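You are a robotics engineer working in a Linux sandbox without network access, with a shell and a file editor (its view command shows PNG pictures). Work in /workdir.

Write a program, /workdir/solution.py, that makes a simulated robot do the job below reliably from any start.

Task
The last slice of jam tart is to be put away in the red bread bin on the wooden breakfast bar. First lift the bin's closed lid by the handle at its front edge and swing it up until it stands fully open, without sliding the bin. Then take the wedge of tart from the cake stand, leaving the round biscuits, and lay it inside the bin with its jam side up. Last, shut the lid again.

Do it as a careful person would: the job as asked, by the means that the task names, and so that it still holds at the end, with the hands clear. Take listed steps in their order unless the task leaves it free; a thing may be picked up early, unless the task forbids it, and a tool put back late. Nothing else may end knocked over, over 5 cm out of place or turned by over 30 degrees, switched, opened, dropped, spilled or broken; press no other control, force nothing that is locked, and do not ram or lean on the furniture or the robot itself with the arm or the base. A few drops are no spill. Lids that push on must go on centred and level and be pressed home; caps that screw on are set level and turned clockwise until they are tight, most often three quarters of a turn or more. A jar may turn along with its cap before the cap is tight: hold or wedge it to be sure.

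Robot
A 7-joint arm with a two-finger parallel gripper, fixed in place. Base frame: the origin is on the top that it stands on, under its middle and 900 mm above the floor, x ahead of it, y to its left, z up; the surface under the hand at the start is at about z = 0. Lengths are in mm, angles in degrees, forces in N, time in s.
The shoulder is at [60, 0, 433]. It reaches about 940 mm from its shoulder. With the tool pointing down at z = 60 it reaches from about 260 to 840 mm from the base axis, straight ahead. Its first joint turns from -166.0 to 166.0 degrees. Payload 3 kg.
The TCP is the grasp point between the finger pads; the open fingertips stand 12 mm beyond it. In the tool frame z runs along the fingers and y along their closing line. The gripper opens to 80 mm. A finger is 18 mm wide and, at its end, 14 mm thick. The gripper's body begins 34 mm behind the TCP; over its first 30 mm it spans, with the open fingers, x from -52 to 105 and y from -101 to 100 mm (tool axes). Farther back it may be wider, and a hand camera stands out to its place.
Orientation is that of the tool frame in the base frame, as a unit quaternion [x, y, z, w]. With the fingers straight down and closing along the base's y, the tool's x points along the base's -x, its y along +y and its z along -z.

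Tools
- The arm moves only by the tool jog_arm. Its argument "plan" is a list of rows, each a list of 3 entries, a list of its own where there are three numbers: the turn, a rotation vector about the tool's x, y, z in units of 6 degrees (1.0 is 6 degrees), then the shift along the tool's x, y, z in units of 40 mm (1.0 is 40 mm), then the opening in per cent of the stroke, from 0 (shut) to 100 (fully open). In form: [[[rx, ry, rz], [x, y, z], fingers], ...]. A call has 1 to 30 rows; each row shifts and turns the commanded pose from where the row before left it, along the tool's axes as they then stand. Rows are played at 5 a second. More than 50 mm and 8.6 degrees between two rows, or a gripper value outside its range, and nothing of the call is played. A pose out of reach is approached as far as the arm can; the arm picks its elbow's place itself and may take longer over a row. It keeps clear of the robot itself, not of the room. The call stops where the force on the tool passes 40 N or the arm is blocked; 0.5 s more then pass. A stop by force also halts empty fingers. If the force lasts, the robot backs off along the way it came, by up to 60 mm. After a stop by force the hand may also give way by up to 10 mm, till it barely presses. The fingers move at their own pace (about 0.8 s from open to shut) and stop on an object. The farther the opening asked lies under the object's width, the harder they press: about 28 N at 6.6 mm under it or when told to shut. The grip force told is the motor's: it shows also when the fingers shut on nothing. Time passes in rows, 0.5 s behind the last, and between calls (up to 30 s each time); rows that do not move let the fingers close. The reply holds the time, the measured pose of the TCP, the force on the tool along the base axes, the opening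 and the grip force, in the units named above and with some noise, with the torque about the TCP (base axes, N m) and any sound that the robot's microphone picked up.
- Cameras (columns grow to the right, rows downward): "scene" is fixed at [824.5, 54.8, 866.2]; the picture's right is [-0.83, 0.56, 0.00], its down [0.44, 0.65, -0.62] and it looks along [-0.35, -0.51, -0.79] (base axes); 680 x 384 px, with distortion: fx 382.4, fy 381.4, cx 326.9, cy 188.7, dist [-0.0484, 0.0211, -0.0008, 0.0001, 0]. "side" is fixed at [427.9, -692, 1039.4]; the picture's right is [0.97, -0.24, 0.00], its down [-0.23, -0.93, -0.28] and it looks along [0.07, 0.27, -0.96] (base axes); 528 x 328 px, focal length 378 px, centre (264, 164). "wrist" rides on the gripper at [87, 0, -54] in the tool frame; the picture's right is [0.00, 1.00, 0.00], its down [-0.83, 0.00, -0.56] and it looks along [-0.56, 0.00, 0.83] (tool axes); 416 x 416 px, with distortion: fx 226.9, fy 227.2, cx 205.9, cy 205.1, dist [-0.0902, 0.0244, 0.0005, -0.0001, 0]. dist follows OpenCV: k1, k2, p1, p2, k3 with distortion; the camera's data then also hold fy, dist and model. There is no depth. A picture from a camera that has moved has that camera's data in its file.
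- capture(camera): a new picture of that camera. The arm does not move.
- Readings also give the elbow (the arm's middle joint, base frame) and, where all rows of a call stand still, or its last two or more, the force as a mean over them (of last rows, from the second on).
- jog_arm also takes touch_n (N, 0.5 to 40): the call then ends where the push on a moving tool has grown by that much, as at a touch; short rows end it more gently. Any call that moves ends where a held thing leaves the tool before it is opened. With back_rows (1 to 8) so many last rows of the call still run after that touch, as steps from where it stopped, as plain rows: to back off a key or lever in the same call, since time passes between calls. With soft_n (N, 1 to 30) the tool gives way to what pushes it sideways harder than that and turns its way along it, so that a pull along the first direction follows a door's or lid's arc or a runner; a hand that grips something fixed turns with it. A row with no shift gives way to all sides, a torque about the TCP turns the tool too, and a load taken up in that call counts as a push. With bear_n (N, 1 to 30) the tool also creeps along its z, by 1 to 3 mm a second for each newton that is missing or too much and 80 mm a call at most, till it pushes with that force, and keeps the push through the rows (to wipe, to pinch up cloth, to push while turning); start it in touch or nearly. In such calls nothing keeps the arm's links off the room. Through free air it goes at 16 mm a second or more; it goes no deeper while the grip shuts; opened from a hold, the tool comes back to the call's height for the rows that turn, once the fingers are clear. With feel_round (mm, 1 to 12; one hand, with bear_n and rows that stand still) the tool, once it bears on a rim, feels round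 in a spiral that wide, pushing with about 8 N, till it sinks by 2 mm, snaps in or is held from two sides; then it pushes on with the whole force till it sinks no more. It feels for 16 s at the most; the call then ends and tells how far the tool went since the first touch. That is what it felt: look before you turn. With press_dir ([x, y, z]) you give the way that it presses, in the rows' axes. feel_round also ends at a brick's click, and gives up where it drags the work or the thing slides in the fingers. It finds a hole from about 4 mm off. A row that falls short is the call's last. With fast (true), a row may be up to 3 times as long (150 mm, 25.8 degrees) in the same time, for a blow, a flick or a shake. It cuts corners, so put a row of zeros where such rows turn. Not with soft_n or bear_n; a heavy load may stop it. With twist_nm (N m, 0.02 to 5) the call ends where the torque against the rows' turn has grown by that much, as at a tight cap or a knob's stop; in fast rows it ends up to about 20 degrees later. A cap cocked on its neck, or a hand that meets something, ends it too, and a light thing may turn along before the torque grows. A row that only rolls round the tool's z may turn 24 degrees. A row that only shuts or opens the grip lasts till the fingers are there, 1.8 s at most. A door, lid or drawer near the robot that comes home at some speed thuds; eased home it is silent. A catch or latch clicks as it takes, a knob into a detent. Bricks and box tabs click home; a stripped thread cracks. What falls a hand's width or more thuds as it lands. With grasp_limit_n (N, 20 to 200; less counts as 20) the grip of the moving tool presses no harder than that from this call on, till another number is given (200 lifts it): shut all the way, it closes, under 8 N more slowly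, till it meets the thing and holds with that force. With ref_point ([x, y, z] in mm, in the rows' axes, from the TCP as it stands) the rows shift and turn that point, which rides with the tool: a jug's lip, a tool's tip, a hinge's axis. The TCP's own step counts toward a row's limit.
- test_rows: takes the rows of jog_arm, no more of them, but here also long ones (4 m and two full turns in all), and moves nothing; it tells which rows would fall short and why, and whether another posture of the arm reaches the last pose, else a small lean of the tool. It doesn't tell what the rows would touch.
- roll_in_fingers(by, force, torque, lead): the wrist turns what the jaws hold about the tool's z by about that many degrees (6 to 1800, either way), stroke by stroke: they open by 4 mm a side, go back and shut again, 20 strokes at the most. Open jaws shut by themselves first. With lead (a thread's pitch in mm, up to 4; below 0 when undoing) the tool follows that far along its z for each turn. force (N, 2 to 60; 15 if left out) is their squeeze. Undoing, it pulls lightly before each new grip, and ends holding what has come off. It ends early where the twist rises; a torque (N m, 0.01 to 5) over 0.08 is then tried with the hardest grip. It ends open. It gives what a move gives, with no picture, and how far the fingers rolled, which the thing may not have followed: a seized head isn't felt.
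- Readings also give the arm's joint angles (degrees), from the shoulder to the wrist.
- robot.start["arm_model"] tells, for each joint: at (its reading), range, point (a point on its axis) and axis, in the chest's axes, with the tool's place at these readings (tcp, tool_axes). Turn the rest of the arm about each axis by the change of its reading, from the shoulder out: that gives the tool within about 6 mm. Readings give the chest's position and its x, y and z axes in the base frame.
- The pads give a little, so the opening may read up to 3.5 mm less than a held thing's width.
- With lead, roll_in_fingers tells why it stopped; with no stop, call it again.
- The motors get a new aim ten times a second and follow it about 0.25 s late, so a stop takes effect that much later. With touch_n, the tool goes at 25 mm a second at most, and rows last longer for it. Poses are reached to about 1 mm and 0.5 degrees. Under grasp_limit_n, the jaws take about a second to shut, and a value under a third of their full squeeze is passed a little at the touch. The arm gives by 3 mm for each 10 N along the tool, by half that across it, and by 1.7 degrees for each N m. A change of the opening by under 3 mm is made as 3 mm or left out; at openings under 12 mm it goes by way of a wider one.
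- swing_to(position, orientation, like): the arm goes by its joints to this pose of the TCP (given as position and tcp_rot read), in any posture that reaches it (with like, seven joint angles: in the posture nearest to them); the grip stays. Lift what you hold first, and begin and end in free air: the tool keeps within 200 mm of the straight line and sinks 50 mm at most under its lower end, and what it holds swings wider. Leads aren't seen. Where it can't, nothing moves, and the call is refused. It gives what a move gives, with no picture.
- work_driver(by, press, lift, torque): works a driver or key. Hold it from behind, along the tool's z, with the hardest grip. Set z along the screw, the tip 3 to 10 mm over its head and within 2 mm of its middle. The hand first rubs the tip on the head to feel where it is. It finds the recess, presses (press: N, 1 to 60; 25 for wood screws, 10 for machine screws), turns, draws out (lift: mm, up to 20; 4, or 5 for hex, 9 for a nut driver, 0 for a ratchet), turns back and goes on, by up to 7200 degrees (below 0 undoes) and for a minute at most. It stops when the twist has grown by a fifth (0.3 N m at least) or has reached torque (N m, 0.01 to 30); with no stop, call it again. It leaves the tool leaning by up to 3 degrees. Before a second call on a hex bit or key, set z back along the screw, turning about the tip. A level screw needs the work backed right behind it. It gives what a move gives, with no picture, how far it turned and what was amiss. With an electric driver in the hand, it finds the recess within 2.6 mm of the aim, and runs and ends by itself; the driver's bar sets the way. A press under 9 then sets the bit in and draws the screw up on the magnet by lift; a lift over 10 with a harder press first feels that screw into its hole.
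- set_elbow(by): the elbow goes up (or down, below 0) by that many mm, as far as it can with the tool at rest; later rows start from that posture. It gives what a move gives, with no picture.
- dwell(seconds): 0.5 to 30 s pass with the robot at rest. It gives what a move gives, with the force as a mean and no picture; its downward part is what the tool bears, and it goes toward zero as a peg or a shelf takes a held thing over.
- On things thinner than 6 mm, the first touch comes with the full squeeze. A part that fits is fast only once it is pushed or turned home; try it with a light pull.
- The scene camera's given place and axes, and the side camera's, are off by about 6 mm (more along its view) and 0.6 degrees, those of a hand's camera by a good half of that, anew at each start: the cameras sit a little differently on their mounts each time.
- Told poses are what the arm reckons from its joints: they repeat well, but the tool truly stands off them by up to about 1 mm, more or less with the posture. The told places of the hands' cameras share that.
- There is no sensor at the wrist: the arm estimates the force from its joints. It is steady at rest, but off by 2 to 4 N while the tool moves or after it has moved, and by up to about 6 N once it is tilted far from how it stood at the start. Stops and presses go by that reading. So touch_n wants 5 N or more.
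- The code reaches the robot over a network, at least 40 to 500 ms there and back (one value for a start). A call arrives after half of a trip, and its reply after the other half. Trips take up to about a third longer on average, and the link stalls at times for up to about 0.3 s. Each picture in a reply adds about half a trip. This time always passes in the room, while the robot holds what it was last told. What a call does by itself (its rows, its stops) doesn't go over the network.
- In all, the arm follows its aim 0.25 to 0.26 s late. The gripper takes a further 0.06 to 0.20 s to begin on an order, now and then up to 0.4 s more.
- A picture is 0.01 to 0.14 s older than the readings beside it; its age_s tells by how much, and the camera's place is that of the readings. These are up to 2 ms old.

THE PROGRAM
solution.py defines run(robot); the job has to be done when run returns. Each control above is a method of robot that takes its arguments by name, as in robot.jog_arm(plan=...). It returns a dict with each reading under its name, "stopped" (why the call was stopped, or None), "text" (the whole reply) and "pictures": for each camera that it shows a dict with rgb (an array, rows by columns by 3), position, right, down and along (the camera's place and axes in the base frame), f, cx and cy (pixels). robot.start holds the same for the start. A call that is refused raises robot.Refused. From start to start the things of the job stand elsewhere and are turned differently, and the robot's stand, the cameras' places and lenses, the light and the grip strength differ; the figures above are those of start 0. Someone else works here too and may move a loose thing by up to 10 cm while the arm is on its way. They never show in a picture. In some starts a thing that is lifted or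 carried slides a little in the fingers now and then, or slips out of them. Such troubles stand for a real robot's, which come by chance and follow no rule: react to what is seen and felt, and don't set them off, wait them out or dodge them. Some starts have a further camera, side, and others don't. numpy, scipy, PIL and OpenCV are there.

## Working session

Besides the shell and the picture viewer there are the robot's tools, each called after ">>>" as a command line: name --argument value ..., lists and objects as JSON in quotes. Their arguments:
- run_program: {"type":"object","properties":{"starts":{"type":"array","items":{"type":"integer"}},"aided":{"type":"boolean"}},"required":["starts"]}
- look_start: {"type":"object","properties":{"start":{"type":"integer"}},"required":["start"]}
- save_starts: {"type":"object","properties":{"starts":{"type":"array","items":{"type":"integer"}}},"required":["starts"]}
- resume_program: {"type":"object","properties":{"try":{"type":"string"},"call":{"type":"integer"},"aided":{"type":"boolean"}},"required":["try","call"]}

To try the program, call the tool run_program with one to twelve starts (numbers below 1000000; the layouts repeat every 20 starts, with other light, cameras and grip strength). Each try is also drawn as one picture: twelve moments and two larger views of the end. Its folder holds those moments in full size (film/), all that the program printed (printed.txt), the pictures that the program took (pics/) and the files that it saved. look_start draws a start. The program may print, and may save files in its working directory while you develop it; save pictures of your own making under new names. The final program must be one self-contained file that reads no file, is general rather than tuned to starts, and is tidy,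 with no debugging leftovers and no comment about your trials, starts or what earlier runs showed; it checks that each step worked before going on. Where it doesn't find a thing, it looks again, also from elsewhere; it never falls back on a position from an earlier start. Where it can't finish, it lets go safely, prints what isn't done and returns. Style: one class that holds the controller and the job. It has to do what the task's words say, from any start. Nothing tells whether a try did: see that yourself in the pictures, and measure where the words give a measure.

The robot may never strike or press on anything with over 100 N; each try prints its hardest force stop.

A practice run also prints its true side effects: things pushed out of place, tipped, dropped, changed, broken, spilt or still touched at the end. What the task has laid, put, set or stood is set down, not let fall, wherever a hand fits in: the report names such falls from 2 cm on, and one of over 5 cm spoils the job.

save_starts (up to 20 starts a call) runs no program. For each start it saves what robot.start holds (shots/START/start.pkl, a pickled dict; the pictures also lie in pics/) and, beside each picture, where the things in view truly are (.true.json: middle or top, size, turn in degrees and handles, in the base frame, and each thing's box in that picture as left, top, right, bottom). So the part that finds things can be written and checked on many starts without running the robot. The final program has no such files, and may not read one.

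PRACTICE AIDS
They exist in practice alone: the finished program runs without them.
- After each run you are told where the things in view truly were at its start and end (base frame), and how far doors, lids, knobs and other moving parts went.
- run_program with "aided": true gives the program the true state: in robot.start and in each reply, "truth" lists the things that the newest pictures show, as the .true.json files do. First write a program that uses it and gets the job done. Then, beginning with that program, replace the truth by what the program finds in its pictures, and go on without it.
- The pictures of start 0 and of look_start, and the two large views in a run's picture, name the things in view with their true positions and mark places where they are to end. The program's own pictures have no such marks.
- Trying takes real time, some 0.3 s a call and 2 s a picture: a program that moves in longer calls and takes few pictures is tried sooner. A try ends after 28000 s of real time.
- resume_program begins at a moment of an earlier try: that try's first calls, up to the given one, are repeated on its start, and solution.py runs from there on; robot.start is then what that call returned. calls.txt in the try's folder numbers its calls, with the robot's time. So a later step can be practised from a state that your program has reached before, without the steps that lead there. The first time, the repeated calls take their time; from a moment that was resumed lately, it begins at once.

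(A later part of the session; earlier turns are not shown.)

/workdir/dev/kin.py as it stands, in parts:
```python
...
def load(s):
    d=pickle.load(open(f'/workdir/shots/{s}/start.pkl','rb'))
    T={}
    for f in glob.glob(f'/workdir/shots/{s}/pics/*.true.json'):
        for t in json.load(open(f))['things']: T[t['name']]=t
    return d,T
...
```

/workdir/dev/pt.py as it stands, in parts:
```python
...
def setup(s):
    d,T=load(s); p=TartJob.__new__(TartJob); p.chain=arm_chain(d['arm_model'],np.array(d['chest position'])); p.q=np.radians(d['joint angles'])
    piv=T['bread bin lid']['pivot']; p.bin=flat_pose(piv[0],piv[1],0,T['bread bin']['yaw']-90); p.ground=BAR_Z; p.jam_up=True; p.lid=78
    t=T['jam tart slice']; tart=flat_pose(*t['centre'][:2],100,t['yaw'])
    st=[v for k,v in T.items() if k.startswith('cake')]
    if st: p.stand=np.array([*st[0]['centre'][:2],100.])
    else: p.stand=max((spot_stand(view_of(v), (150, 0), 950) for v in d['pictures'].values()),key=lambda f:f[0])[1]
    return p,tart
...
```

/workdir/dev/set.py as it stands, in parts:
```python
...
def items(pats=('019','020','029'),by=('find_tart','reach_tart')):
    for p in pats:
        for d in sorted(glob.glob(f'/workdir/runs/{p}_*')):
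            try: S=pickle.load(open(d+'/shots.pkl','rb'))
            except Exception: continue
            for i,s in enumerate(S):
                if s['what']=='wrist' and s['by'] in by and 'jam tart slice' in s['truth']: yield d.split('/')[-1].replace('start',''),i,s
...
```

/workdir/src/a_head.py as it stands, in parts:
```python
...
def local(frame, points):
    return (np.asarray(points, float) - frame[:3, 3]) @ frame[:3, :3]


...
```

>>> run_program --starts '[120,121,122,123,124,125,126,127,128,129,130,131]' --aided true

```text
start 120: the program ran to its end; ended at 136 s after 89 calls; force stops 0; side effects: none; picture: runs/039_start120/film.png
truly, at the start (base frame, mm): bread bin lid middle [674.0, -382.0, 136.0], turned to -0.0 degrees (shut 0.0, open 78.0); jam tart slice middle [382.0, -660.0, 109.0], turned -117.0 degrees; bread bin middle [730.0, -417.0, 113.0], turned -122.0 degrees; grater presser middle [25.0, -313.0, 196.0], turned to -0.0 degrees (shut 0.0, open 120.0); grater crank middle [39.0, -304.0, 121.0], turned to -0.0 degrees (shut 0.0, open 360.0); calculator divide key middle [256.0, -305.0, 16.0], slid to -0.0 (shut 0.0, open 3.0); calculator times key middle [235.0, -293.0, 16.0], slid to -0.0 (shut 0.0, open 3.0); calculator minus key middle [214.0, -280.0, 16.0], slid to -0.0 (shut 0.0, open 3.0); calculator key 9 middle [268.0, -285.0, 16.0], slid to -0.0 (shut 0.0, open 3.0); calculator key 6 middle [247.0, -272.0, 16.0], slid to -0.0 (shut 0.0, open 3.0); calculator plus key middle [193.0, -268.0, 16.0], slid to -0.0 (shut 0.0, open 3.0); calculator key 3 middle [226.0, -260.0, 16.0], slid to -0.0 (shut 0.0, open 3.0); hard cheese piece middle [180.0, -471.0, 25.0], turned -117.0 degrees; calculator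 key 8 middle [280.0, -264.0, 16.0], slid to -0.0 (shut 0.0, open 3.0); calculator equals key middle [205.0, -247.0, 16.0], slid to -0.0 (shut 0.0, open 3.0); calculator key 5 middle [259.0, -252.0, 16.0], slid to -0.0 (shut 0.0, open 3.0)
truly, at the end (base frame, mm): bread bin lid middle [674.0, -382.0, 136.0], turned to -0.0 degrees (shut 0.0, open 78.0); jam tart slice middle [696.0, -398.0, 39.0], turned -30.0 degrees; bread bin middle [730.0, -417.0, 113.0], turned -122.0 degrees
truly, parts that move: bread bin lid turns from 0 (shut) to 78 (open) degrees: -0 at the start, -0 to 78 on the way, -0 at the end; grater presser turns from 0 (shut) to 120 (open) degrees: -0 at the start, -0 to -0 on the way, -0 at the end; grater crank turns from 0 (shut) to 360 (open) degrees: -0 at the start, -0 to -0 on the way, -0 at the end; calculator divide key slides from 0 (shut) to 3 (open) mm: -0 at the start, -0 to -0 on the way, -0 at the end; calculator times key slides from 0 (shut) to 3 (open) mm: -0 at the start, -0 to -0 on the way, -0 at the end; calculator minus key slides from 0 (shut) to 3 (open) mm: -0 at the start, -0 to -0 on the way, -0 at the end; calculator key 9 slides from 0 (shut) to 3 (open) mm: -0 at the start, -0 to -0 on the way, -0 at the end; calculator key 6 slides from 0 (shut) to 3 (open) mm: -0 at the start, -0 to -0 on the way, -0 at the end
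Done: the tart lies in the bin and the lid is shut.

start 121: the program ran to its end; ended at 369 s after 201 calls; force stops 0; side effects: tart slice was dropped, not set down; jam tart slice was let fall 11 cm into its place; picture: runs/039_start121/film.png
truly, at the start (base frame, mm): bread bin lid middle [499.0, 530.0, 136.0], turned to -0.0 degrees (shut 0.0, open 78.0); jam tart slice middle [854.0, 146.0, 109.0], turned -35.0 degrees; bread bin middle [546.0, 576.0, 113.0], turned -46.0 degrees; grater presser middle [456.0, -155.0, 196.0], turned to -0.0 degrees (shut 0.0, open 120.0); grater crank middle [449.0, -139.0, 121.0], turned to -0.0 degrees (shut 0.0, open 360.0); calculator key 5 middle [430.0, 86.0, 16.0], slid to -0.0 (shut 0.0, open 3.0); calculator key 6 middle [448.0, 71.0, 16.0], slid to -0.0 (shut 0.0, open 3.0); calculator key 2 middle [414.0, 67.0, 16.0], slid to -0.0 (shut 0.0, open 3.0); calculator key 8 middle [445.0, 105.0, 16.0], slid to -0.0 (shut 0.0, open 3.0); calculator key 4 middle [411.0, 102.0, 16.0], slid to -0.0 (shut 0.0, open 3.0); calculator key 3 middle [433.0, 52.0, 16.0], slid to -0.0 (shut 0.0, open 3.0); calculator key 9 middle [464.0, 90.0, 16.0], slid to -0.0 (shut 0.0, open 3.0); calculator key 1 middle [396.0, 83.0, 16.0], slid to -0.0 (shut 0.0, open 3.0); calculator key 7 middle [427.0, 120.0, 16.0], slid to -0.0 (shut 0.0, open 3.0); calculator times key middle [467.0, 56.0, 16.0], slid to -0.0 (shut 0.0, open 3.0); calculator key 0 middle [399.0, 48.0, 16.0], slid to -0.0 (shut 0.0, open 3.0)
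truly, at the end (base frame, mm): bread bin lid middle [635.0, 664.0, 160.0], turned to 78.0 degrees (shut 0.0, open 78.0); jam tart slice middle [654.0, 77.0, 9.0], turned -54.0 degrees; bread bin top [553.0, 583.0, 30.0], turned -46.0 degrees; bread bin middle [546.0, 576.0, 113.0], turned -46.0 degrees; hard cheese piece middle [635.0, -25.0, 25.0], turned -35.0 degrees; hard cheese piece middle [642.0, -77.0, 25.0], turned -35.0 degrees; hard cheese piece middle [693.0, -88.0, 25.0], turned -37.0 degrees; olive wood board middle [668.0, -83.0, 7.0], turned -47.0 degrees; calculator minus key middle [451.0, 37.0, 16.0], slid to -0.0 (shut 0.0, open 3.0); calculator middle [446.0, 87.0, 7.0], turned -39.0 degrees; calculator key 3 middle [433.0, 52.0, 16.0], slid to -0.0 (shut 0.0, open 3.0); calculator plus key middle [436.0, 18.0, 16.0], slid to -0.0 (shut 0.0, open 3.0); calculator key 2 middle [414.0, 67.0, 16.0], slid to -0.0 (shut 0.0, open 3.0); calculator equals key middle [417.0, 33.0, 16.0], slid to -0.0 (shut 0.0, open 3.0); calculator key 4 middle [411.0, 102.0, 16.0], slid to -0.0 (shut 0.0, open 3.0); hard cheese piece middle [701.0, -140.0, 25.0], turned -68.0 degrees
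truly, parts that move: bread bin lid turns from 0 (shut) to 78 (open) degrees: -0 at the start, -0 to 78 on the way, 78 at the end; grater presser turns from 0 (shut) to 120 (open) degrees: -0 at the start, -0 to -0 on the way, -0 at the end; grater crank turns from 0 (shut) to 360 (open) degrees: -0 at the start, -0 to -0 on the way, -0 at the end; calculator key 5 slides from 0 (shut) to 3 (open) mm: -0 at the start, -0 to -0 on the way, -0 at the end; calculator key 6 slides from 0 (shut) to 3 (open) mm: -0 at the start, -0 to -0 on the way, -0 at the end; calculator key 2 slides from 0 (shut) to 3 (open) mm: -0 at the start, -0 to -0 on the way, -0 at the end; calculator key 8 slides from 0 (shut) to 3 (open) mm: -0 at the start, -0 to -0 on the way, -0 at the end; calculator key 4 slides from 0 (shut) to 3 (open) mm: -0 at the start, -0 to -0 on the way, -0 at the end
Not done: lay the tart in the bin, shut the lid (the tart could not be laid in with its jam side up).

start 122: the program ran to its end; ended at 163 s after 114 calls; force stops 0; side effects: none; picture: runs/039_start122/film.png
truly, at the start (base frame, mm): bread bin lid middle [88.0, 744.0, 136.0], turned to -0.0 degrees (shut 0.0, open 78.0); jam tart slice middle [512.0, 713.0, 109.0], turned 5.0 degrees; bread bin middle [85.0, 810.0, 113.0], turned 3.0 degrees; grater presser middle [438.0, 174.0, 196.0], turned to -0.0 degrees (shut 0.0, open 120.0); calculator key 9 middle [284.0, 365.0, 16.0], slid to -0.0 (shut 0.0, open 3.0); calculator key 8 middle [260.0, 365.0, 16.0], slid to -0.0 (shut 0.0, open 3.0); calculator divide key middle [308.0, 366.0, 16.0], slid to -0.0 (shut 0.0, open 3.0); calculator key 7 middle [236.0, 364.0, 16.0], slid to -0.0 (shut 0.0, open 3.0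); calculator key 6 middle [284.0, 341.0, 16.0], slid to -0.0 (shut 0.0, open 3.0); calculator key 5 middle [260.0, 340.0, 16.0], slid to -0.0 (shut 0.0, open 3.0); calculator times key middle [308.0, 341.0, 16.0], slid to -0.0 (shut 0.0, open 3.0); calculator key 4 middle [236.0, 340.0, 16.0], slid to -0.0 (shut 0.0, open 3.0); calculator middle [272.0, 351.0, 7.0], turned 1.0 degrees; calculator key 3 middle [285.0, 316.0, 16.0], slid to -0.0 (shut 0.0, open 3.0); calculator key 2 middle [261.0, 316.0, 16.0], slid to -0.0 (shut 0.0, open 3.0); calculator minus key middle [309.0, 317.0, 16.0], slid to -0.0 (shut 0.0, open 3.0)
truly, at the end (base frame, mm): bread bin lid middle [88.0, 744.0, 136.0], turned to -0.0 degrees (shut 0.0, open 78.0); jam tart slice middle [90.0, 788.0, 39.0], turned 95.0 degrees; bread bin middle [85.0, 810.0, 113.0], turned 3.0 degrees
truly, parts that move: bread bin lid turns from 0 (shut) to 78 (open) degrees: -0 at the start, -0 to 78 on the way, -0 at the end; grater presser turns from 0 (shut) to 120 (open) degrees: -0 at the start, -0 to -0 on the way, -0 at the end; calculator key 9 slides from 0 (shut) to 3 (open) mm: -0 at the start, -0 to -0 on the way, -0 at the end; calculator key 8 slides from 0 (shut) to 3 (open) mm: -0 at the start, -0 to -0 on the way, -0 at the end; calculator divide key slides from 0 (shut) to 3 (open) mm: -0 at the start, -0 to -0 on the way, -0 at the end; calculator key 7 slides from 0 (shut) to 3 (open) mm: -0 at the start, -0 to -0 on the way, -0 at the end; calculator key 6 slides from 0 (shut) to 3 (open) mm: -0 at the start, -0 to -0 on the way, -0 at the end; calculator key 5 slides from 0 (shut) to 3 (open) mm: -0 at the start, -0 to -0 on the way, -0 at the end
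Done: the tart lies in the bin and the lid is shut.

start 123: the program ran to its end; ended at 285 s after 176 calls; force stops 0; side effects: none; picture: runs/039_start123/film.png
truly, at the start (base frame, mm): bread bin lid middle [371.0, 611.0, 136.0], turned to -0.0 degrees (shut 0.0, open 78.0); jam tart slice middle [706.0, 292.0, 109.0], turned -34.0 degrees; bread bin middle [409.0, 665.0, 113.0], turned -35.0 degrees; dipped biscuit middle [689.0, 386.0, 106.0], turned -66.0 degrees; calculator key 7 middle [370.0, 162.0, 16.0], slid to -0.0 (shut 0.0, open 3.0); dipped biscuit middle [720.0, 388.0, 117.0], turned -65.0 degrees; calculator key 8 middle [389.0, 148.0, 16.0], slid to -0.0 (shut 0.0, open 3.0); calculator key 4 middle [355.0, 143.0, 16.0], slid to -0.0 (shut 0.0, open 3.0); calculator key 9 middle [408.0, 133.0, 16.0], slid to -0.0 (shut 0.0, open 3.0); calculator key 5 middle [374.0, 128.0, 16.0], slid to -0.0 (shut 0.0, open 3.0); chocolate chip biscuit middle [739.0, 352.0, 106.0], turned -66.0 degrees; calculator key 1 middle [340.0, 124.0, 16.0], slid to -0.0 (shut 0.0, open 3.0); calculator divide key middle [427.0, 118.0, 16.0], slid to -0.0 (shut 0.0, open 3.0); calculator middle [390.0, 129.0, 7.0], turned -38.0 degrees; calculator key 6 middle [393.0, 114.0, 16.0], slid to -0.0 (shut 0.0, open 3.0)
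truly, at the end (base frame, mm): bread bin lid middle [371.0, 610.0, 136.0], turned to -0.0 degrees (shut 0.0, open 78.0); jam tart slice middle [377.0, 615.0, 39.0], turned 87.0 degrees; bread bin middle [409.0, 664.0, 113.0], turned -35.0 degrees
truly, parts that move: bread bin lid turns from 0 (shut) to 78 (open) degrees: -0 at the start, -0 to 78 on the way, -0 at the end; calculator key 7 slides from 0 (shut) to 3 (open) mm: -0 at the start, -0 to -0 on the way, -0 at the end; calculator key 8 slides from 0 (shut) to 3 (open) mm: -0 at the start, -0 to -0 on the way, -0 at the end; calculator key 4 slides from 0 (shut) to 3 (open) mm: -0 at the start, -0 to -0 on the way, -0 at the end; calculator key 9 slides from 0 (shut) to 3 (open) mm: -0 at the start, -0 to -0 on the way, -0 at the end; calculator key 5 slides from 0 (shut) to 3 (open) mm: -0 at the start, -0 to -0 on the way, -0 at the end; calculator key 1 slides from 0 (shut) to 3 (open) mm: -0 at the start, -0 to -0 on the way, -0 at the end; calculator divide key slides from 0 (shut) to 3 (open) mm: -0 at the start, -0 to -0 on the way, -0 at the end
Done: the tart lies in the bin and the lid is shut.

start 124: the program ran to its end; ended at 148 s after 98 calls; force stops 0; side effects: none; picture: runs/039_start124/film.png
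truly, at the start (base frame, mm): bread bin lid middle [417.0, 615.0, 136.0], turned to -0.0 degrees (shut 0.0, open 78.0); jam tart slice middle [733.0, 279.0, 109.0], turned -32.0 degrees; bread bin middle [464.0, 663.0, 113.0], turned -44.0 degrees; grater presser middle [407.0, -96.0, 196.0], turned to -0.0 degrees (shut 0.0, open 120.0); grater crank middle [399.0, -81.0, 121.0], turned to -0.0 degrees (shut 0.0, open 360.0)
truly, at the end (base frame, mm): bread bin lid middle [417.0, 615.0, 136.0], turned to -0.0 degrees (shut 0.0, open 78.0); jam tart slice middle [433.0, 635.0, 39.0], turned -132.0 degrees; bread bin middle [464.0, 663.0, 113.0], turned -44.0 degrees
truly, parts that move: bread bin lid turns from 0 (shut) to 78 (open) degrees: -0 at the start, -0 to 78 on the way, -0 at the end; grater presser turns from 0 (shut) to 120 (open) degrees: -0 at the start, -0 to -0 on the way, -0 at the end; grater crank turns from 0 (shut) to 360 (open) degrees: -0 at the start, -0 to -0 on the way, -0 at the end; calculator key 7 slides from 0 (shut) to 3 (open) mm: -0 at the start, -0 to -0 on the way, -0 at the end; calculator key 4 slides from 0 (shut) to 3 (open) mm: -0 at the start, -0 to -0 on the way, -0 at the end; calculator key 8 slides from 0 (shut) to 3 (open) mm: -0 at the start, -0 to -0 on the way, -0 at the end; calculator key 1 slides from 0 (shut) to 3 (open) mm: -0 at the start, -0 to -0 on the way, -0 at the end; calculator key 5 slides from 0 (shut) to 3 (open) mm: -0 at the start, -0 to -0 on the way, -0 at the end
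Done: the tart lies in the bin and the lid is shut.

start 125: the program ran to its end; ended at 154 s after 96 calls; force stops 0; side effects: none; picture: runs/039_start125/film.png
truly, at the start (base frame, mm): bread bin lid middle [348.0, 655.0, 136.0], turned to -0.0 degrees (shut 0.0, open 78.0); jam tart slice middle [710.0, 272.0, 109.0], turned -35.0 degrees; bread bin middle [396.0, 700.0, 113.0], turned -47.0 degrees; walnut middle [183.0, 179.0, 21.0], turned 48.0 degrees; calculator key 7 middle [417.0, 102.0, 16.0], slid to -0.0 (shut 0.0, open 3.0); walnut middle [159.0, 149.0, 21.0], turned -45.0 degrees; walnut middle [175.0, 121.0, 20.0], turned -48.0 degrees; calculator key 4 middle [401.0, 83.0, 16.0], slid to -0.0 (shut 0.0, open 3.0); nut dish middle [153.0, 154.0, 14.0], turned -47.0 degrees; calculator key 8 middle [435.0, 86.0, 16.0], slid to -0.0 (shut 0.0, open 3.0); nutcracker lever middle [-61.0, 347.0, 180.0], turned to 0.1 degrees (shut 0.0, open 55.0); calculator key 1 middle [386.0, 64.0, 16.0], slid to -0.0 (shut 0.0, open 3.0); calculator key 5 middle [420.0, 67.0, 16.0], slid to -0.0 (shut 0.0, open 3.0)
truly, at the end (base frame, mm): bread bin lid middle [348.0, 655.0, 136.0], turned to -0.0 degrees (shut 0.0, open 78.0); jam tart slice middle [365.0, 671.0, 39.0], turned -135.0 degrees; bread bin middle [396.0, 700.0, 113.0], turned -47.0 degrees
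truly, parts that move: bread bin lid turns from 0 (shut) to 78 (open) degrees: -0 at the start, -0 to 78 on the way, -0 at the end; calculator key 7 slides from 0 (shut) to 3 (open) mm: -0 at the start, -0 to -0 on the way, -0 at the end; calculator key 4 slides from 0 (shut) to 3 (open) mm: -0 at the start, -0 to -0 on the way, -0 at the end; calculator key 8 slides from 0 (shut) to 3 (open) mm: -0 at the start, -0 to -0 on the way, -0 at the end; nutcracker lever turns from 0 (shut) to 55 (open) degrees: 0.1 at the start, 0.1 to 0.1 on the way, 0.1 at the end; calculator key 1 slides from 0 (shut) to 3 (open) mm: -0 at the start, -0 to -0 on the way, -0 at the end; calculator key 5 slides from 0 (shut) to 3 (open) mm: -0 at the start, -0 to -0 on the way, -0 at the end; calculator divide key slides from 0 (shut) to 3 (open) mm: -0 at the start, -0 to -0 on the way, -0 at the end
Done: the tart lies in the bin and the lid is shut.

start 126: the program ran to its end; ended at 140 s after 95 calls; force stops 0; side effects: none; picture: runs/039_start126/film.png
truly, at the start (base frame, mm): bread bin lid middle [275.0, -216.0, 136.0], turned to -0.0 degrees (shut 0.0, open 78.0); jam tart slice middle [288.0, -676.0, 109.0], turned -73.0 degrees; bread bin middle [342.0, -210.0, 113.0], turned -85.0 degrees
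truly, at the end (base frame, mm): bread bin lid middle [275.0, -216.0, 136.0], turned to -0.0 degrees (shut 0.0, open 78.0); jam tart slice middle [302.0, -216.0, 39.0], turned 7.0 degrees; bread bin middle [342.0, -210.0, 113.0], turned -85.0 degrees
truly, parts that move: bread bin lid turns from 0 (shut) to 78 (open) degrees: -0 at the start, -0 to 78 on the way, -0 at the end; nutcracker lever turns from 0 (shut) to 55 (open) degrees: 0.1 at the start, 0.1 to 0.1 on the way, 0.1 at the end; calculator divide key slides from 0 (shut) to 3 (open) mm: -0 at the start, -0 to -0 on the way, -0 at the end; calculator key 9 slides from 0 (shut) to 3 (open) mm: -0 at the start, -0 to -0 on the way, -0 at the end; calculator key 8 slides from 0 (shut) to 3 (open) mm: -0 at the start, -0 to -0 on the way, -0 at the end; calculator times key slides from 0 (shut) to 3 (open) mm: -0 at the start, -0 to -0 on the way, -0 at the end; calculator key 7 slides from 0 (shut) to 3 (open) mm: -0 at the start, -0 to -0 on the way, -0 at the end
Done: the tart lies in the bin and the lid is shut.

start 127: the program ran to its end; ended at 327 s after 181 calls; force stops 0; side effects: tart slice was dropped, not set down; jam tart slice was let fall 12 cm into its place; picture: runs/039_start127/film.png
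truly, at the start (base frame, mm): bread bin lid middle [363.0, 678.0, 136.0], turned to -0.0 degrees (shut 0.0, open 78.0); jam tart slice middle [666.0, 330.0, 109.0], turned -34.0 degrees; bread bin middle [411.0, 724.0, 113.0], turned -46.0 degrees; grater presser middle [405.0, -115.0, 196.0], turned to -0.0 degrees (shut 0.0, open 120.0); calculator key 8 middle [388.0, 145.0, 16.0], slid to -0.0 (shut 0.0, open 3.0); calculator key 9 middle [407.0, 130.0, 16.0], slid to -0.0 (shut 0.0, open 3.0); calculator key 7 middle [369.0, 160.0, 16.0], slid to -0.0 (shut 0.0, open 3.0); calculator divide key middle [426.0, 115.0, 16.0], slid to -0.0 (shut 0.0, open 3.0); calculator key 5 middle [373.0, 126.0, 16.0], slid to -0.0 (shut 0.0, open 3.0); calculator key 6 middle [392.0, 111.0, 16.0], slid to -0.0 (shut 0.0, open 3.0); calculator key 4 middle [354.0, 140.0, 16.0], slid to -0.0 (shut 0.0, open 3.0); calculator times key middle [410.0, 96.0, 16.0], slid to -0.0 (shut 0.0, open 3.0); calculator middle [389.0, 127.0, 7.0], turned -38.0 degrees; calculator key 2 middle [358.0, 106.0, 16.0], slid to -0.0 (shut 0.0, open 3.0); calculator key 3 middle [376.0, 92.0, 16.0], slid to -0.0 (shut 0.0, open 3.0); calculator key 1 middle [339.0, 121.0, 16.0], slid to -0.0 (shut 0.0, open 3.0)
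truly, at the end (base frame, mm): bread bin lid middle [501.0, 810.0, 160.0], turned to 78.0 degrees (shut 0.0, open 78.0); jam tart slice middle [475.0, 288.0, 9.0], turned -89.0 degrees; bread bin top [418.0, 730.0, 30.0], turned -46.0 degrees; bread bin middle [411.0, 724.0, 113.0], turned -46.0 degrees; calculator key 7 middle [369.0, 160.0, 16.0], slid to -0.0 (shut 0.0, open 3.0); calculator key 8 middle [388.0, 145.0, 16.0], slid to -0.0 (shut 0.0, open 3.0); calculator key 9 middle [407.0, 130.0, 16.0], slid to -0.0 (shut 0.0, open 3.0); calculator divide key middle [426.0, 115.0, 16.0], slid to -0.0 (shut 0.0, open 3.0); calculator key 4 middle [354.0, 140.0, 16.0], slid to -0.0 (shut 0.0, open 3.0); calculator key 5 middle [373.0, 126.0, 16.0], slid to -0.0 (shut 0.0, open 3.0); calculator middle [389.0, 127.0, 7.0], turned -38.0 degrees; calculator key 6 middle [392.0, 111.0, 16.0], slid to -0.0 (shut 0.0, open 3.0); calculator times key middle [410.0, 96.0, 16.0], slid to -0.0 (shut 0.0, open 3.0); calculator key 1 middle [339.0, 121.0, 16.0], slid to -0.0 (shut 0.0, open 3.0); calculator key 2 middle [358.0, 106.0, 16.0], slid to -0.0 (shut 0.0, open 3.0); dipped biscuit middle [648.0, 423.0, 106.0], turned -66.0 degrees
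truly, parts that move: bread bin lid turns from 0 (shut) to 78 (open) degrees: -0 at the start, -0 to 78 on the way, 78 at the end; grater presser turns from 0 (shut) to 120 (open) degrees: -0 at the start, -0 to -0 on the way, -0 at the end; calculator key 8 slides from 0 (shut) to 3 (open) mm: -0 at the start, -0 to -0 on the way, -0 at the end; calculator key 9 slides from 0 (shut) to 3 (open) mm: -0 at the start, -0 to -0 on the way, -0 at the end; calculator key 7 slides from 0 (shut) to 3 (open) mm: -0 at the start, -0 to -0 on the way, -0 at the end; calculator divide key slides from 0 (shut) to 3 (open) mm: -0 at the start, -0 to -0 on the way, -0 at the end; calculator key 5 slides from 0 (shut) to 3 (open) mm: -0 at the start, -0 to -0 on the way, -0 at the end; calculator key 6 slides from 0 (shut) to 3 (open) mm: -0 at the start, -0 to -0 on the way, -0 at the end
Not done: lay the tart in the bin, shut the lid (the tart could not be laid in with its jam side up).

start 128: the program ran to its end; ended at 138 s after 93 calls; force stops 0; side effects: none; picture: runs/039_start128/film.png
truly, at the start (base frame, mm): bread bin lid middle [468.0, 515.0, 136.0], turned to -0.0 degrees (shut 0.0, open 78.0); jam tart slice middle [760.0, 150.0, 109.0], turned 131.0 degrees; bread bin middle [521.0, 555.0, 113.0], turned -53.0 degrees
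truly, at the end (base frame, mm): bread bin lid middle [468.0, 515.0, 136.0], turned to -0.0 degrees (shut 0.0, open 78.0); jam tart slice middle [488.0, 528.0, 39.0], turned 39.0 degrees; bread bin middle [521.0, 555.0, 113.0], turned -53.0 degrees
truly, parts that move: bread bin lid turns from 0 (shut) to 78 (open) degrees: -0 at the start, -0 to 78 on the way, -0 at the end; nutcracker lever turns from 0 (shut) to 55 (open) degrees: 0.1 at the start, 0.1 to 0.1 on the way, 0.1 at the end; calculator key 7 slides from 0 (shut) to 3 (open) mm: -0 at the start, -0 to -0 on the way, -0 at the end; calculator key 4 slides from 0 (shut) to 3 (open) mm: -0 at the start, -0 to -0 on the way, -0 at the end; calculator key 8 slides from 0 (shut) to 3 (open) mm: -0 at the start, -0 to -0 on the way, -0 at the end; calculator key 1 slides from 0 (shut) to 3 (open) mm: -0 at the start, -0 to -0 on the way, -0 at the end; calculator key 5 slides from 0 (shut) to 3 (open) mm: -0 at the start, -0 to -0 on the way, -0 at the end; calculator key 9 slides from 0 (shut) to 3 (open) mm: -0 at the start, -0 to -0 on the way, -0 at the end
Done: the tart lies in the bin and the lid is shut.

start 129: the program ran to its end; ended at 231 s after 134 calls; force stops 0; side effects: none; picture: runs/039_start129/film.png
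truly, at the start (base frame, mm): bread bin lid middle [350.0, 624.0, 136.0], turned to -0.0 degrees (shut 0.0, open 78.0); jam tart slice middle [674.0, 341.0, 109.0], turned -33.0 degrees; bread bin middle [395.0, 673.0, 113.0], turned -43.0 degrees; grater presser middle [436.0, -124.0, 196.0], turned to -0.0 degrees (shut 0.0, open 120.0); calculator key 9 middle [435.0, 121.0, 16.0], slid to -0.0 (shut 0.0, open 3.0); calculator key 8 middle [416.0, 136.0, 16.0], slid to -0.0 (shut 0.0, open 3.0); calculator divide key middle [454.0, 106.0, 16.0], slid to -0.0 (shut 0.0, open 3.0); calculator key 7 middle [397.0, 150.0, 16.0], slid to -0.0 (shut 0.0, open 3.0); calculator key 6 middle [420.0, 102.0, 16.0], slid to -0.0 (shut 0.0, open 3.0); calculator key 5 middle [401.0, 116.0, 16.0], slid to -0.0 (shut 0.0, open 3.0); calculator times key middle [440.0, 87.0, 16.0], slid to -0.0 (shut 0.0, open 3.0); calculator key 4 middle [382.0, 131.0, 16.0], slid to -0.0 (shut 0.0, open 3.0); calculator key 3 middle [406.0, 82.0, 16.0], slid to -0.0 (shut 0.0, open 3.0); calculator key 2 middle [387.0, 97.0, 16.0], slid to -0.0 (shut 0.0, open 3.0); grater crank middle [429.0, -108.0, 121.0], turned to -0.0 degrees (shut 0.0, open 360.0); calculator minus key middle [425.0, 67.0, 16.0], slid to -0.0 (shut 0.0, open 3.0)
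truly, at the end (base frame, mm): bread bin lid middle [350.0, 623.0, 136.0], turned to -0.0 degrees (shut 0.0, open 78.0); jam tart slice middle [368.0, 642.0, 39.0], turned -131.0 degrees; bread bin middle [395.0, 672.0, 113.0], turned -43.0 degrees
truly, parts that move: bread bin lid turns from 0 (shut) to 78 (open) degrees: -0 at the start, -0 to 78 on the way, -0 at the end; grater presser turns from 0 (shut) to 120 (open) degrees: -0 at the start, -0 to -0 on the way, -0 at the end; calculator key 9 slides from 0 (shut) to 3 (open) mm: -0 at the start, -0 to -0 on the way, -0 at the end; calculator key 8 slides from 0 (shut) to 3 (open) mm: -0 at the start, -0 to -0 on the way, -0 at the end; calculator divide key slides from 0 (shut) to 3 (open) mm: -0 at the start, -0 to -0 on the way, -0 at the end; calculator key 7 slides from 0 (shut) to 3 (open) mm: -0 at the start, -0 to -0 on the way, -0 at the end; calculator key 6 slides from 0 (shut) to 3 (open) mm: -0 at the start, -0 to -0 on the way, -0 at the end; calculator key 5 slides from 0 (shut) to 3 (open) mm: -0 at the start, -0 to -0 on the way, -0 at the end
Done: the tart lies in the bin and the lid is shut.

start 130: the program ran to its end; ended at 190 s after 103 calls; force stops 0; side effects: none; picture: runs/039_start130/film.png
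truly, at the start (base frame, mm): bread bin lid middle [313.0, 712.0, 136.0], turned to -0.0 degrees (shut 0.0, open 78.0); jam tart slice middle [632.0, 380.0, 109.0], turned -31.0 degrees; bread bin middle [359.0, 761.0, 113.0], turned -43.0 degrees; nutcracker lever middle [-138.0, 392.0, 180.0], turned to 0.1 degrees (shut 0.0, open 55.0); lever nutcracker middle [-115.0, 363.0, 39.0], turned 37.0 degrees
truly, at the end (base frame, mm): bread bin lid middle [313.0, 712.0, 136.0], turned to -0.0 degrees (shut 0.0, open 78.0); jam tart slice middle [317.0, 716.0, 39.0], turned 79.0 degrees; bread bin middle [358.0, 760.0, 113.0], turned -43.0 degrees
truly, parts that move: bread bin lid turns from 0 (shut) to 78 (open) degrees: -0 at the start, -0 to 78 on the way, -0 at the end; nutcracker lever turns from 0 (shut) to 55 (open) degrees: 0.1 at the start, 0.1 to 0.1 on the way, 0.1 at the end; calculator divide key slides from 0 (shut) to 3 (open) mm: -0 at the start, -0 to -0 on the way, -0 at the end; calculator key 9 slides from 0 (shut) to 3 (open) mm: -0 at the start, -0 to -0 on the way, -0 at the end; calculator key 8 slides from 0 (shut) to 3 (open) mm: -0 at the start, -0 to -0 on the way, -0 at the end; calculator key 7 slides from 0 (shut) to 3 (open) mm: -0 at the start, -0 to -0 on the way, -0 at the end; calculator times key slides from 0 (shut) to 3 (open) mm: -0 at the start, -0 to -0 on the way, -0 at the end; calculator key 6 slides from 0 (shut) to 3 (open) mm: -0 at the start, -0 to -0 on the way, -0 at the end
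Done: the tart lies in the bin and the lid is shut.

start 131: the program ran to its end; ended at 168 s after 91 calls; force stops 0; side effects: none; picture: runs/039_start131/film.png
truly, at the start (base frame, mm): bread bin lid middle [347.0, -133.0, 136.0], turned to -0.0 degrees (shut 0.0, open 78.0); jam tart slice middle [291.0, -569.0, 109.0], turned -74.0 degrees; bread bin middle [414.0, -134.0, 113.0], turned -91.0 degrees
truly, at the end (base frame, mm): bread bin lid middle [347.0, -133.0, 136.0], turned to -0.0 degrees (shut 0.0, open 78.0); jam tart slice middle [353.0, -134.0, 39.0], turned 31.0 degrees; bread bin middle [413.0, -134.0, 113.0], turned -91.0 degrees
truly, parts that move: bread bin lid turns from 0 (shut) to 78 (open) degrees: -0 at the start, -0 to 78 on the way, -0 at the end; calculator divide key slides from 0 (shut) to 3 (open) mm: -0 at the start, -0 to -0 on the way, -0 at the end; calculator key 9 slides from 0 (shut) to 3 (open) mm: -0 at the start, -0 to -0 on the way, -0 at the end; calculator key 8 slides from 0 (shut) to 3 (open) mm: -0 at the start, -0 to -0 on the way, -0 at the end; calculator key 7 slides from 0 (shut) to 3 (open) mm: -0 at the start, -0 to -0 on the way, -0 at the end; calculator times key slides from 0 (shut) to 3 (open) mm: -0 at the start, -0 to -0 on the way, -0 at the end; calculator key 6 slides from 0 (shut) to 3 (open) mm: -0 at the start, -0 to -0 on the way, -0 at the end
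Done: the tart lies in the bin and the lid is shut.
```

```bash
cd /workdir; python3 dev/summ.py 039
```

```text
== 039_start120  maxF 6.2 holds 2 grip 1.0 12 [ 87.  85. 285. 120.   1.]
   66 pinch True n1 max 1.9 end 1.18
   69 #12 held 4 2.5 m 0.56 40.9/0.7 tilt 1 slid [-0.5 -0.5 -4.3  0.7]
   74 #13 held 4 2.3 m 0.47 40.9/0.4 tilt 1 slid [-0.5 -0.8 -4.3  0. ]
   80 #14 held 4 2.8 m 0.59 40.9/1.0 tilt 1 slid [-0.7 -0.6 -4.5 -0. ]
== 039_start121 Not done: lay the tart in the bin, shut the lid (the tart could not be laid in with its jam side up). maxF 7.0 holds 1 grip 1.0 12 [ 82.  85. 285. 120.   1.] grip 1.0 12 [ 68.  85. 285. 120.   1.]
   87 pinch True n1 max 20.5 end 1.06
   93    stop: stopped in row 11: the held thing left the tool; t F [ 0.6 -0.2 -2.4]
   99 LOST at [745.2 179.6 134.1]
   105 LOST at [745.3 179.6 134.1]
   113 #13 tart True sh 0.94 up d [26.7  5.1  0.  -5.9] err [ 3.   3.2 -4.5 -2.9]
   125 measured True [168.5 438.7 105.1] head 112 up [-4.5 -2.3] true tilt 5 err [-0.6 -0.5  0.6 -0. ]
   149 pinch True n1 max 15.9 end 1.04
   164 LOST at [528.  254.2 135.9]
   170 LOST at [528.  254.3 135.9]
   177 #21 tart True sh 0.95 up d [  75.1 -205.5  -20.   -72.9] err [ 0.8  1.1 -0.5 -0.3]
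   191 measured True [314.3 430.8   0. ] head 80 up [0. 0.] true tilt 0 err [-0.2 -0.1 -0.5 -0.2]
   191 NO OPTION move_tart
   210 measured True [314.1 431.4   0. ] head 80 up [0. 0.] true tilt 0 err [ 0.3  0.1 -0.5 -0.3]
   210 NO OPTION move_tart
   227 measured True [313.9 431.2   0. ] head 80 up [0. 0.] true tilt 0 err [ 0.1  0.4 -0.5 -0.3]
   227 NO OPTION move_tart
   246 measured True [313.8 431.2   0. ] head 80 up [0. 0.] true tilt 0 err [ 0.1  0.4 -0.5 -0.3]
   246 NO OPTION move_tart
   264 measured True [313.6 431.2   0. ] head 80 up [0. 0.] true tilt 0 err [ 0.1  0.6 -0.5 -0.2]
   264 NO OPTION move_tart
   281 measured True [313.5 430.9   0. ] head 80 up [0. 0.] true tilt 0 err [-0.3  0.6 -0.5 -0.3]
   281 NO OPTION move_tart
   298 measured True [313.7 430.9   0. ] head 80 up [0. 0.] true tilt 0 err [-0.2  0.4 -0.5 -0.2]
   298 NO OPTION move_tart
   316 measured True [313.7 431.1   0. ] head 80 up [0. 0.] true tilt 0 err [-0.   0.5 -0.5 -0.2]
   316 NO OPTION move_tart
   334 measured True [313.7 431.1   0. ] head 80 up [0. 0.] true tilt 0 err [-0.   0.5 -0.5 -0.2]
   334 NO OPTION move_tart
   351 measured True [313.6 431.1   0. ] head 80 up [0. 0.] true tilt 0 err [-0.   0.6 -0.5 -0.2]
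   351 NO OPTION move_tart
   368 measured True [313.7 431.2   0. ] head 80 up [0. 0.] true tilt 0 err [ 0.1  0.5 -0.5 -0.2]
== 039_start122  maxF 5.4 holds 2 grip -1.0 32 [ 60. 105. 285. 120.   1.] grip 1.0 12 [ 90.  65. 285. 120.   1.]
   54 #9 tart True sh 0.9 up d [-27.3 -13.6   0.   -0.3] err [ 1.3  0.3 -0.5 -0.3]
   54 reach False
   98 pinch True n5 max 2.2 end 1.58
== 039_start123  maxF 6.5 holds 2 grip -1.0 -12 [-89.  85. 285. 120.   1.] grip 1.0 12 [-150.  105.  245.   56.    0.] grip 1.0 12 [-150.  105.  245.   56.    0.] grip 1.0 12 [-150.  105.  245.   56.    0.]
   72 pinch True n1 max 1.9 end 0.96
   87    stop: stopped in row 9: the held thing left the tool; th F [ 1.1 -0.1  1.1]
   92 LOST at [349.9 543.6  75.6]
   103 #15 tart True sh 0.68 up d [47.5  7.9  0.   2.3] err [5.7 0.4 4.5 2.2]
   112 measured True [210.5  25.9  16.4] head 0 up [-18.3   2.8] true tilt 19 err [-2.6  0.7  0.9 -0.2]
   127 #20 tart False
   127 reach False
   147 measured True [210.3  25.9  16.4] head 0 up [-18.3   3.2] true tilt 19 err [-2.7  0.8  0.9 -0.2]
   162 #26 tart False
   162 reach False
   183 measured True [210.1  25.8  16. ] head 0 up [-18.3   3.1] true tilt 19 err [-3.   0.6  0.5 -0.3]
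   200 #33 held 0 0.0 m 0.71 49.9/0.1 tilt 19 slid [-4.4  0.   0.9 -0.1]
   209 pinch True n1 max 1.4 end 1.18
   211 #34 held 0 0.0 m 0.4 40.1/1.1 tilt 2 slid [-1.7  0.2 -0.7 -0. ]
   213 #35 held 0 0.0 m 0.41 40.1/1.1 tilt 2 slid [-0.7  0.3 -1.5 -0. ]
   284 swing True [-8.5  0.1  8.7 -0.3 -0.8  0.4  0.8] None
== 039_start124  maxF 5.2 holds 2 grip -1.0 -12 [-100.   85.  285.  120.    1.] grip -1.0 -12 [-100.   85.  285.  120.    1.]
   0 swing False [-33.  -51.5 -16.8  38.1  -3.8  23.4 -16.1] None
   0 swing False [  0.3 -52.5 -51.3  38.4   1.4  22.5 -19.5] None
   53 #9 tart True sh 0.91 up d [-27.9 -23.7   0.    0.1] err [ 0.1 -0.6 -0.5  0. ]
   53 reach False
   80 pinch True n1 max 1.9 end 1.12
== 039_start125  maxF 6.0 holds 2 grip -1.0 -12 [-100.   85.  285.  120.    1.] grip -1.0 -12 [-100.   85.  285.  120.    1.]
   54 #9 tart True sh 0.85 up d [-19.  -23.5   0.    1. ] err [ 0.6 -0.  -0.5  0.5]
   54 reach False
   83 pinch True n1 max 2.4 end 1.06
== 039_start126  maxF 6.3 holds 2 grip 1.0 12 [ 80.  85. 285. 120.   1.]
   72 pinch True n3 max 1.7 end 0.92
== 039_start127 Not done: lay the tart in the bin, shut the lid (the tart could not be laid in with its jam side up). maxF 5.2 holds 1 grip 1.0 12 [ 50. 105. 285. 120.   1.]
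   82 pinch True n1 max 2.2 end 1.26
   84 #12 held -8 9.1 m 0.38 39.1/1.6 tilt 1 slid [-1.4 -0.9 -4.4 -0.3]
   97 LOST at [391.8 401.8 147.8]
   109 #13 tart True sh 0.99 up d [  98.9 -102.2  -20.   -85.5] err [-0.8 -0.1 -0.5 -0.7]
   123 measured True [299.7 356.8   0. ] head 44 up [0. 0.] true tilt 0 err [-0.6  0.  -0.5 -0.8]
   123 NO OPTION move_tart
   143 measured True [299.8 357.1   0. ] head 44 up [0. 0.] true tilt 0 err [-0.3  0.2 -0.5 -0.8]
   143 NO OPTION move_tart
   161 measured True [299.9 357.    0. ] head 44 up [0. 0.] true tilt 0 err [-0.4  0.  -0.5 -0.7]
   161 NO OPTION move_tart
   180 measured True [299.8 356.9   0. ] head 44 up [0. 0.] true tilt 0 err [-0.4  0.1 -0.5 -0.8]
   180 NO OPTION move_tart
   198 measured True [299.7 356.9   0. ] head 44 up [0. 0.] true tilt 0 err [-0.5  0.1 -0.5 -0.7]
   198 NO OPTION move_tart
   216 measured True [299.9 356.9   0. ] head 44 up [0. 0.] true tilt 0 err [-0.4 -0.1 -0.5 -0.8]
   216 NO OPTION move_tart
   235 measured True [299.8 357.    0. ] head 44 up [0. 0.] true tilt 0 err [-0.4  0.1 -0.5 -0.8]
   235 NO OPTION move_tart
   253 measured True [299.8 357.    0. ] head 44 up [0. 0.] true tilt 0 err [-0.3  0.1 -0.5 -0.8]
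   253 NO OPTION move_tart
   272 measured True [299.6 356.9   0. ] head 44 up [0. 0.] true tilt 0 err [-0.6  0.2 -0.5 -0.7]
   272 NO OPTION move_tart
   290 measured True [299.9 356.9   0. ] head 44 up [0. 0.] true tilt 0 err [-0.4 -0.  -0.5 -0.7]
   290 NO OPTION move_tart
   308 measured True [300.  356.8   0. ] head 44 up [0. 0.] true tilt 0 err [-0.4 -0.2 -0.5 -0.8]
   308 NO OPTION move_tart
   326 measured True [299.7 356.9   0. ] head 44 up [0. 0.] true tilt 0 err [-0.5  0.1 -0.5 -0.8]
== 039_start128  maxF 8.8 holds 2 grip 1.0 12 [-92.  85. 285. 120.   1.]
   71 pinch True n3 max 32.8 end 0.96
== 039_start129  maxF 4.6 holds 2 grip -1.0 -12 [-97.  85. 285. 120.   1.] grip -1.0 -12 [  1.  85. 245.  56.   0.]
   103 pinch True n5 max 11.1 end 1.34
   112 #13 held -4 4.6 m 0.8 40.0/1.4 tilt 0 slid [-0.5  0.8  0.1  0.4]
   122    stop: stopped in row 18: the held thing left the tool; t F [ 0.2  0.6 -1. ]
   127 LOST at [365.5 634.3  59.5]
   133 LOST at [365.5 634.3  59.4]
   140 #15 tart True sh 1.0 up d [23.4 -0.5  0.  -0.8] err [ 1.1  0.1 -0.5 -0.4]
   162 pinch True n1 max 1.8 end 0.84
== 039_start130  maxF 6.2 holds 2 grip 1.0 12 [109. 105. 285. 120.   1.] grip 1.0 12 [109. 105. 285. 120.   1.]
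   69 #9 tart True sh 0.86 up d [-27.1 -14.2   0.    0.3] err [ 0.  -0.4 -0.5 -0.1]
   69 reach False
   111 pinch True n3 max 1.7 end 1.02
   113 #15 held -8 9.2 m 0.73 40.3/1.1 tilt 8 slid [ 0.9  0.5  2.3 -0.2]
   120 #16 held -12 13.7 m 0.78 40.5/1.1 tilt 12 slid [ 0.9  0.9  4.3 -0.5]
   125 #17 held -12 13.7 m 0.78 40.5/0.9 tilt 12 slid [ 1.7 -0.3  2.3  0.3]
   130 #18 held -12 13.7 m 0.77 40.5/1.0 tilt 12 slid [1.6 1.1 3.1 0.1]
== 039_start131  maxF 10.8 holds 2 grip 1.0 12 [106. 105. 285. 120.   1.]
   85 pinch True n1 max 1.5 end 1.14
   88 #12 held -4 4.4 m 0.85 41.1/0.8 tilt 4 slid [-1.  -0.3  1.4 -0.4]
   94 #13 held -4 4.7 m 0.81 41.1/0.9 tilt 5 slid [-1.6 -0.1  1.   0.1]
   99 #14 held -4 4.6 m 0.84 41.1/1.2 tilt 5 slid [-1.2 -0.2  1.4 -0.2]
   104 #15 held -4 4.6 m 0.86 41.1/0.5 tilt 6 slid [-1.   0.2  1.3  0.3]
```

```bash
cd /workdir; grep -h pinch runs/039_start{121,122,128,129,126,130}/log.txt | cut -c1-420; cd dev; cat > cl.py <<'EOF'
from pt import *
import collections,json
R=collections.defaultdict(list)
for s in range(20):
    p,tart=setup(s); seen=set()
    for f in glob.glob(f'/workdir/shots/{s}/**/*.true.json',recursive=True):
        J=json.load(open(f)); J=J if isinstance(J,list) else J.get('things',J.get('truth'))
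        for t in J:
            c=t.get('centre') or t.get('top')
            if c is None or ' key' in t['name'] or (t['name'],tuple(c)) in seen: continue
            seen.add((t['name'],tuple(c))); b=local(p.bin,c); sz=t.get('size',[0,0,0])
            R[t['name']].append([b[0],b[1],max(sz[:2])/2,t.get('foot_top_z',[0,c[2]])[1],np.linalg.norm(np.array(c[:2])-p.stand[:2])])
for k,v in R.items():
    v=np.array(v); print(k.ljust(26),len(v),'x',v[:,0].min().round(),v[:,0].max().round(),'y',v[:,1].min().round(),v[:,1].max().round(),'r',v[:,2].max().round(),'top',v[:,3].max().round(),'ds',v[:,4].min().round())
EOF
python3 cl.py
```

```text
87 pinch True W 40.6 asked 40.6 hand [ 3.7 -0.4 13.8] [40.6] 39.7/11.0 39.0/20.5 41.0/1.4 40.9/0.8 40.9/1.2 40.9/0.8 40.9/1.1
149 pinch True W 40.3 asked 40.3 hand [ 3.3 -0.3 16.1] [40.3] 36.8/15.9 40.6/1.2 40.6/1.1 40.6/1.1 40.6/0.9 40.6/0.9
98 pinch True W 40.3 asked 37.7 hand [ 1.7  0.5 14.5] [40.3] 40.0/1.2 40.0/0.5 40.0/0.4 40.0/0.3 40.0/0.5 40.0/0.5 [43.7] 44.0/0.0 [39.3] 39.2/0.0 39.5/0.5 39.5/0.6 39.5/1.0 39.5/0.4 39.5/0.9 [43.2] 43.5/0.0 [38.6] 38.0/1.7 38.0/2.2 38.0/1.2 38.0/1.7 38.0/1.3 38.0/1.5
71 pinch True W 40.4 asked 39.1 hand [ 3.5  0.6 14.9] [40.4] 37.7/2.9 39.1/32.8 40.5/0.3 40.5/1.3 40.5/0.6 40.5/0.4 40.5/0.9 [44.2] 44.2/0.1 [39.7] 39.4/1.1 39.4/1.0 39.4/1.4 39.4/0.8 39.4/1.1 39.4/0.5
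103 pinch True W 40.7 asked 39.7 hand [ 5.3  0.2 14.7] [40.7] 35.4/11.1 41.1/1.3 41.1/1.0 41.1/0.0 41.1/0.9 41.1/0.4 [44.8] 45.0/0.1 [40.0] 40.8/1.7 40.6/0.7 40.6/0.4 40.6/0.5 40.6/1.3 40.6/0.8 [44.3] 44.5/0.1 [39.4] 40.6/2.4 40.0/1.7 40.0/1.7 40.0/0.8 40.0/1.5 40.0/1.0
162 pinch True W 40.4 asked 40.5 hand [ 5.  -0.3 15.3] [40.4] 41.1/1.8 40.8/0.5 40.8/1.4 40.8/0.4 40.8/1.0 40.8/0.9
72 pinch True W 40.5 asked 40.1 hand [ 2.8 -0.7 15.6] [40.5] 41.2/1.1 40.8/0.8 40.8/0.7 40.8/0.4 40.8/1.0 40.8/0.9 [44.5] 44.8/0.1 [39.9] 40.4/1.7 40.4/1.1 40.4/1.2 40.4/0.6 40.4/1.1 40.4/0.6
111 pinch True W 40.6 asked 40.0 hand [ 4.2 -0.1 14.5] [40.6] 40.9/0.0 41.0/1.0 41.0/0.6 41.0/0.5 41.0/0.9 41.0/0.7 [44.7] 45.0/0.2 [40.0] 39.0/1.7 40.3/1.5 40.3/0.6 40.3/1.0 40.3/1.4 40.3/0.6
bread bin lid              20 x 110.0 111.0 y -1.0 1.0 r 0.0 top 136.0 ds 358.0
jam tart slice             20 x 80.0 211.0 y 387.0 527.0 r 54.0 top 117.0 ds 41.0
bread bin                  20 x 43.0 45.0 y -1.0 1.0 r 190.0 top 205.0 ds 366.0
grater presser             8 x 578.0 698.0 y 285.0 673.0 r 0.0 top 196.0 ds 493.0
calculator                 7 x 435.0 523.0 y 121.0 490.0 r 75.0 top 14.0 ds 380.0
nutcracker lever           4 x 595.0 694.0 y -401.0 -111.0 r 0.0 top 180.0 ds 785.0
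walnut                     9 x 533.0 634.0 y -58.0 119.0 r 18.0 top 47.0 ds 601.0
lever nutcracker           2 x 627.0 658.0 y -227.0 -75.0 r 140.0 top 78.0 ds 763.0
nut dish                   1 x 600.0 600.0 y 24.0 24.0 r 85.0 top 29.0 ds 705.0
grater crank               4 x 574.0 624.0 y 407.0 528.0 r 0.0 top 121.0 ds 487.0
dipped biscuit             1 x 82.0 82.0 y 381.0 381.0 r 28.0 top 112.0 ds 59.0
hard cheese piece          1 x 355.0 355.0 y 421.0 421.0 r 14.0 top 35.0 ds 327.0
```

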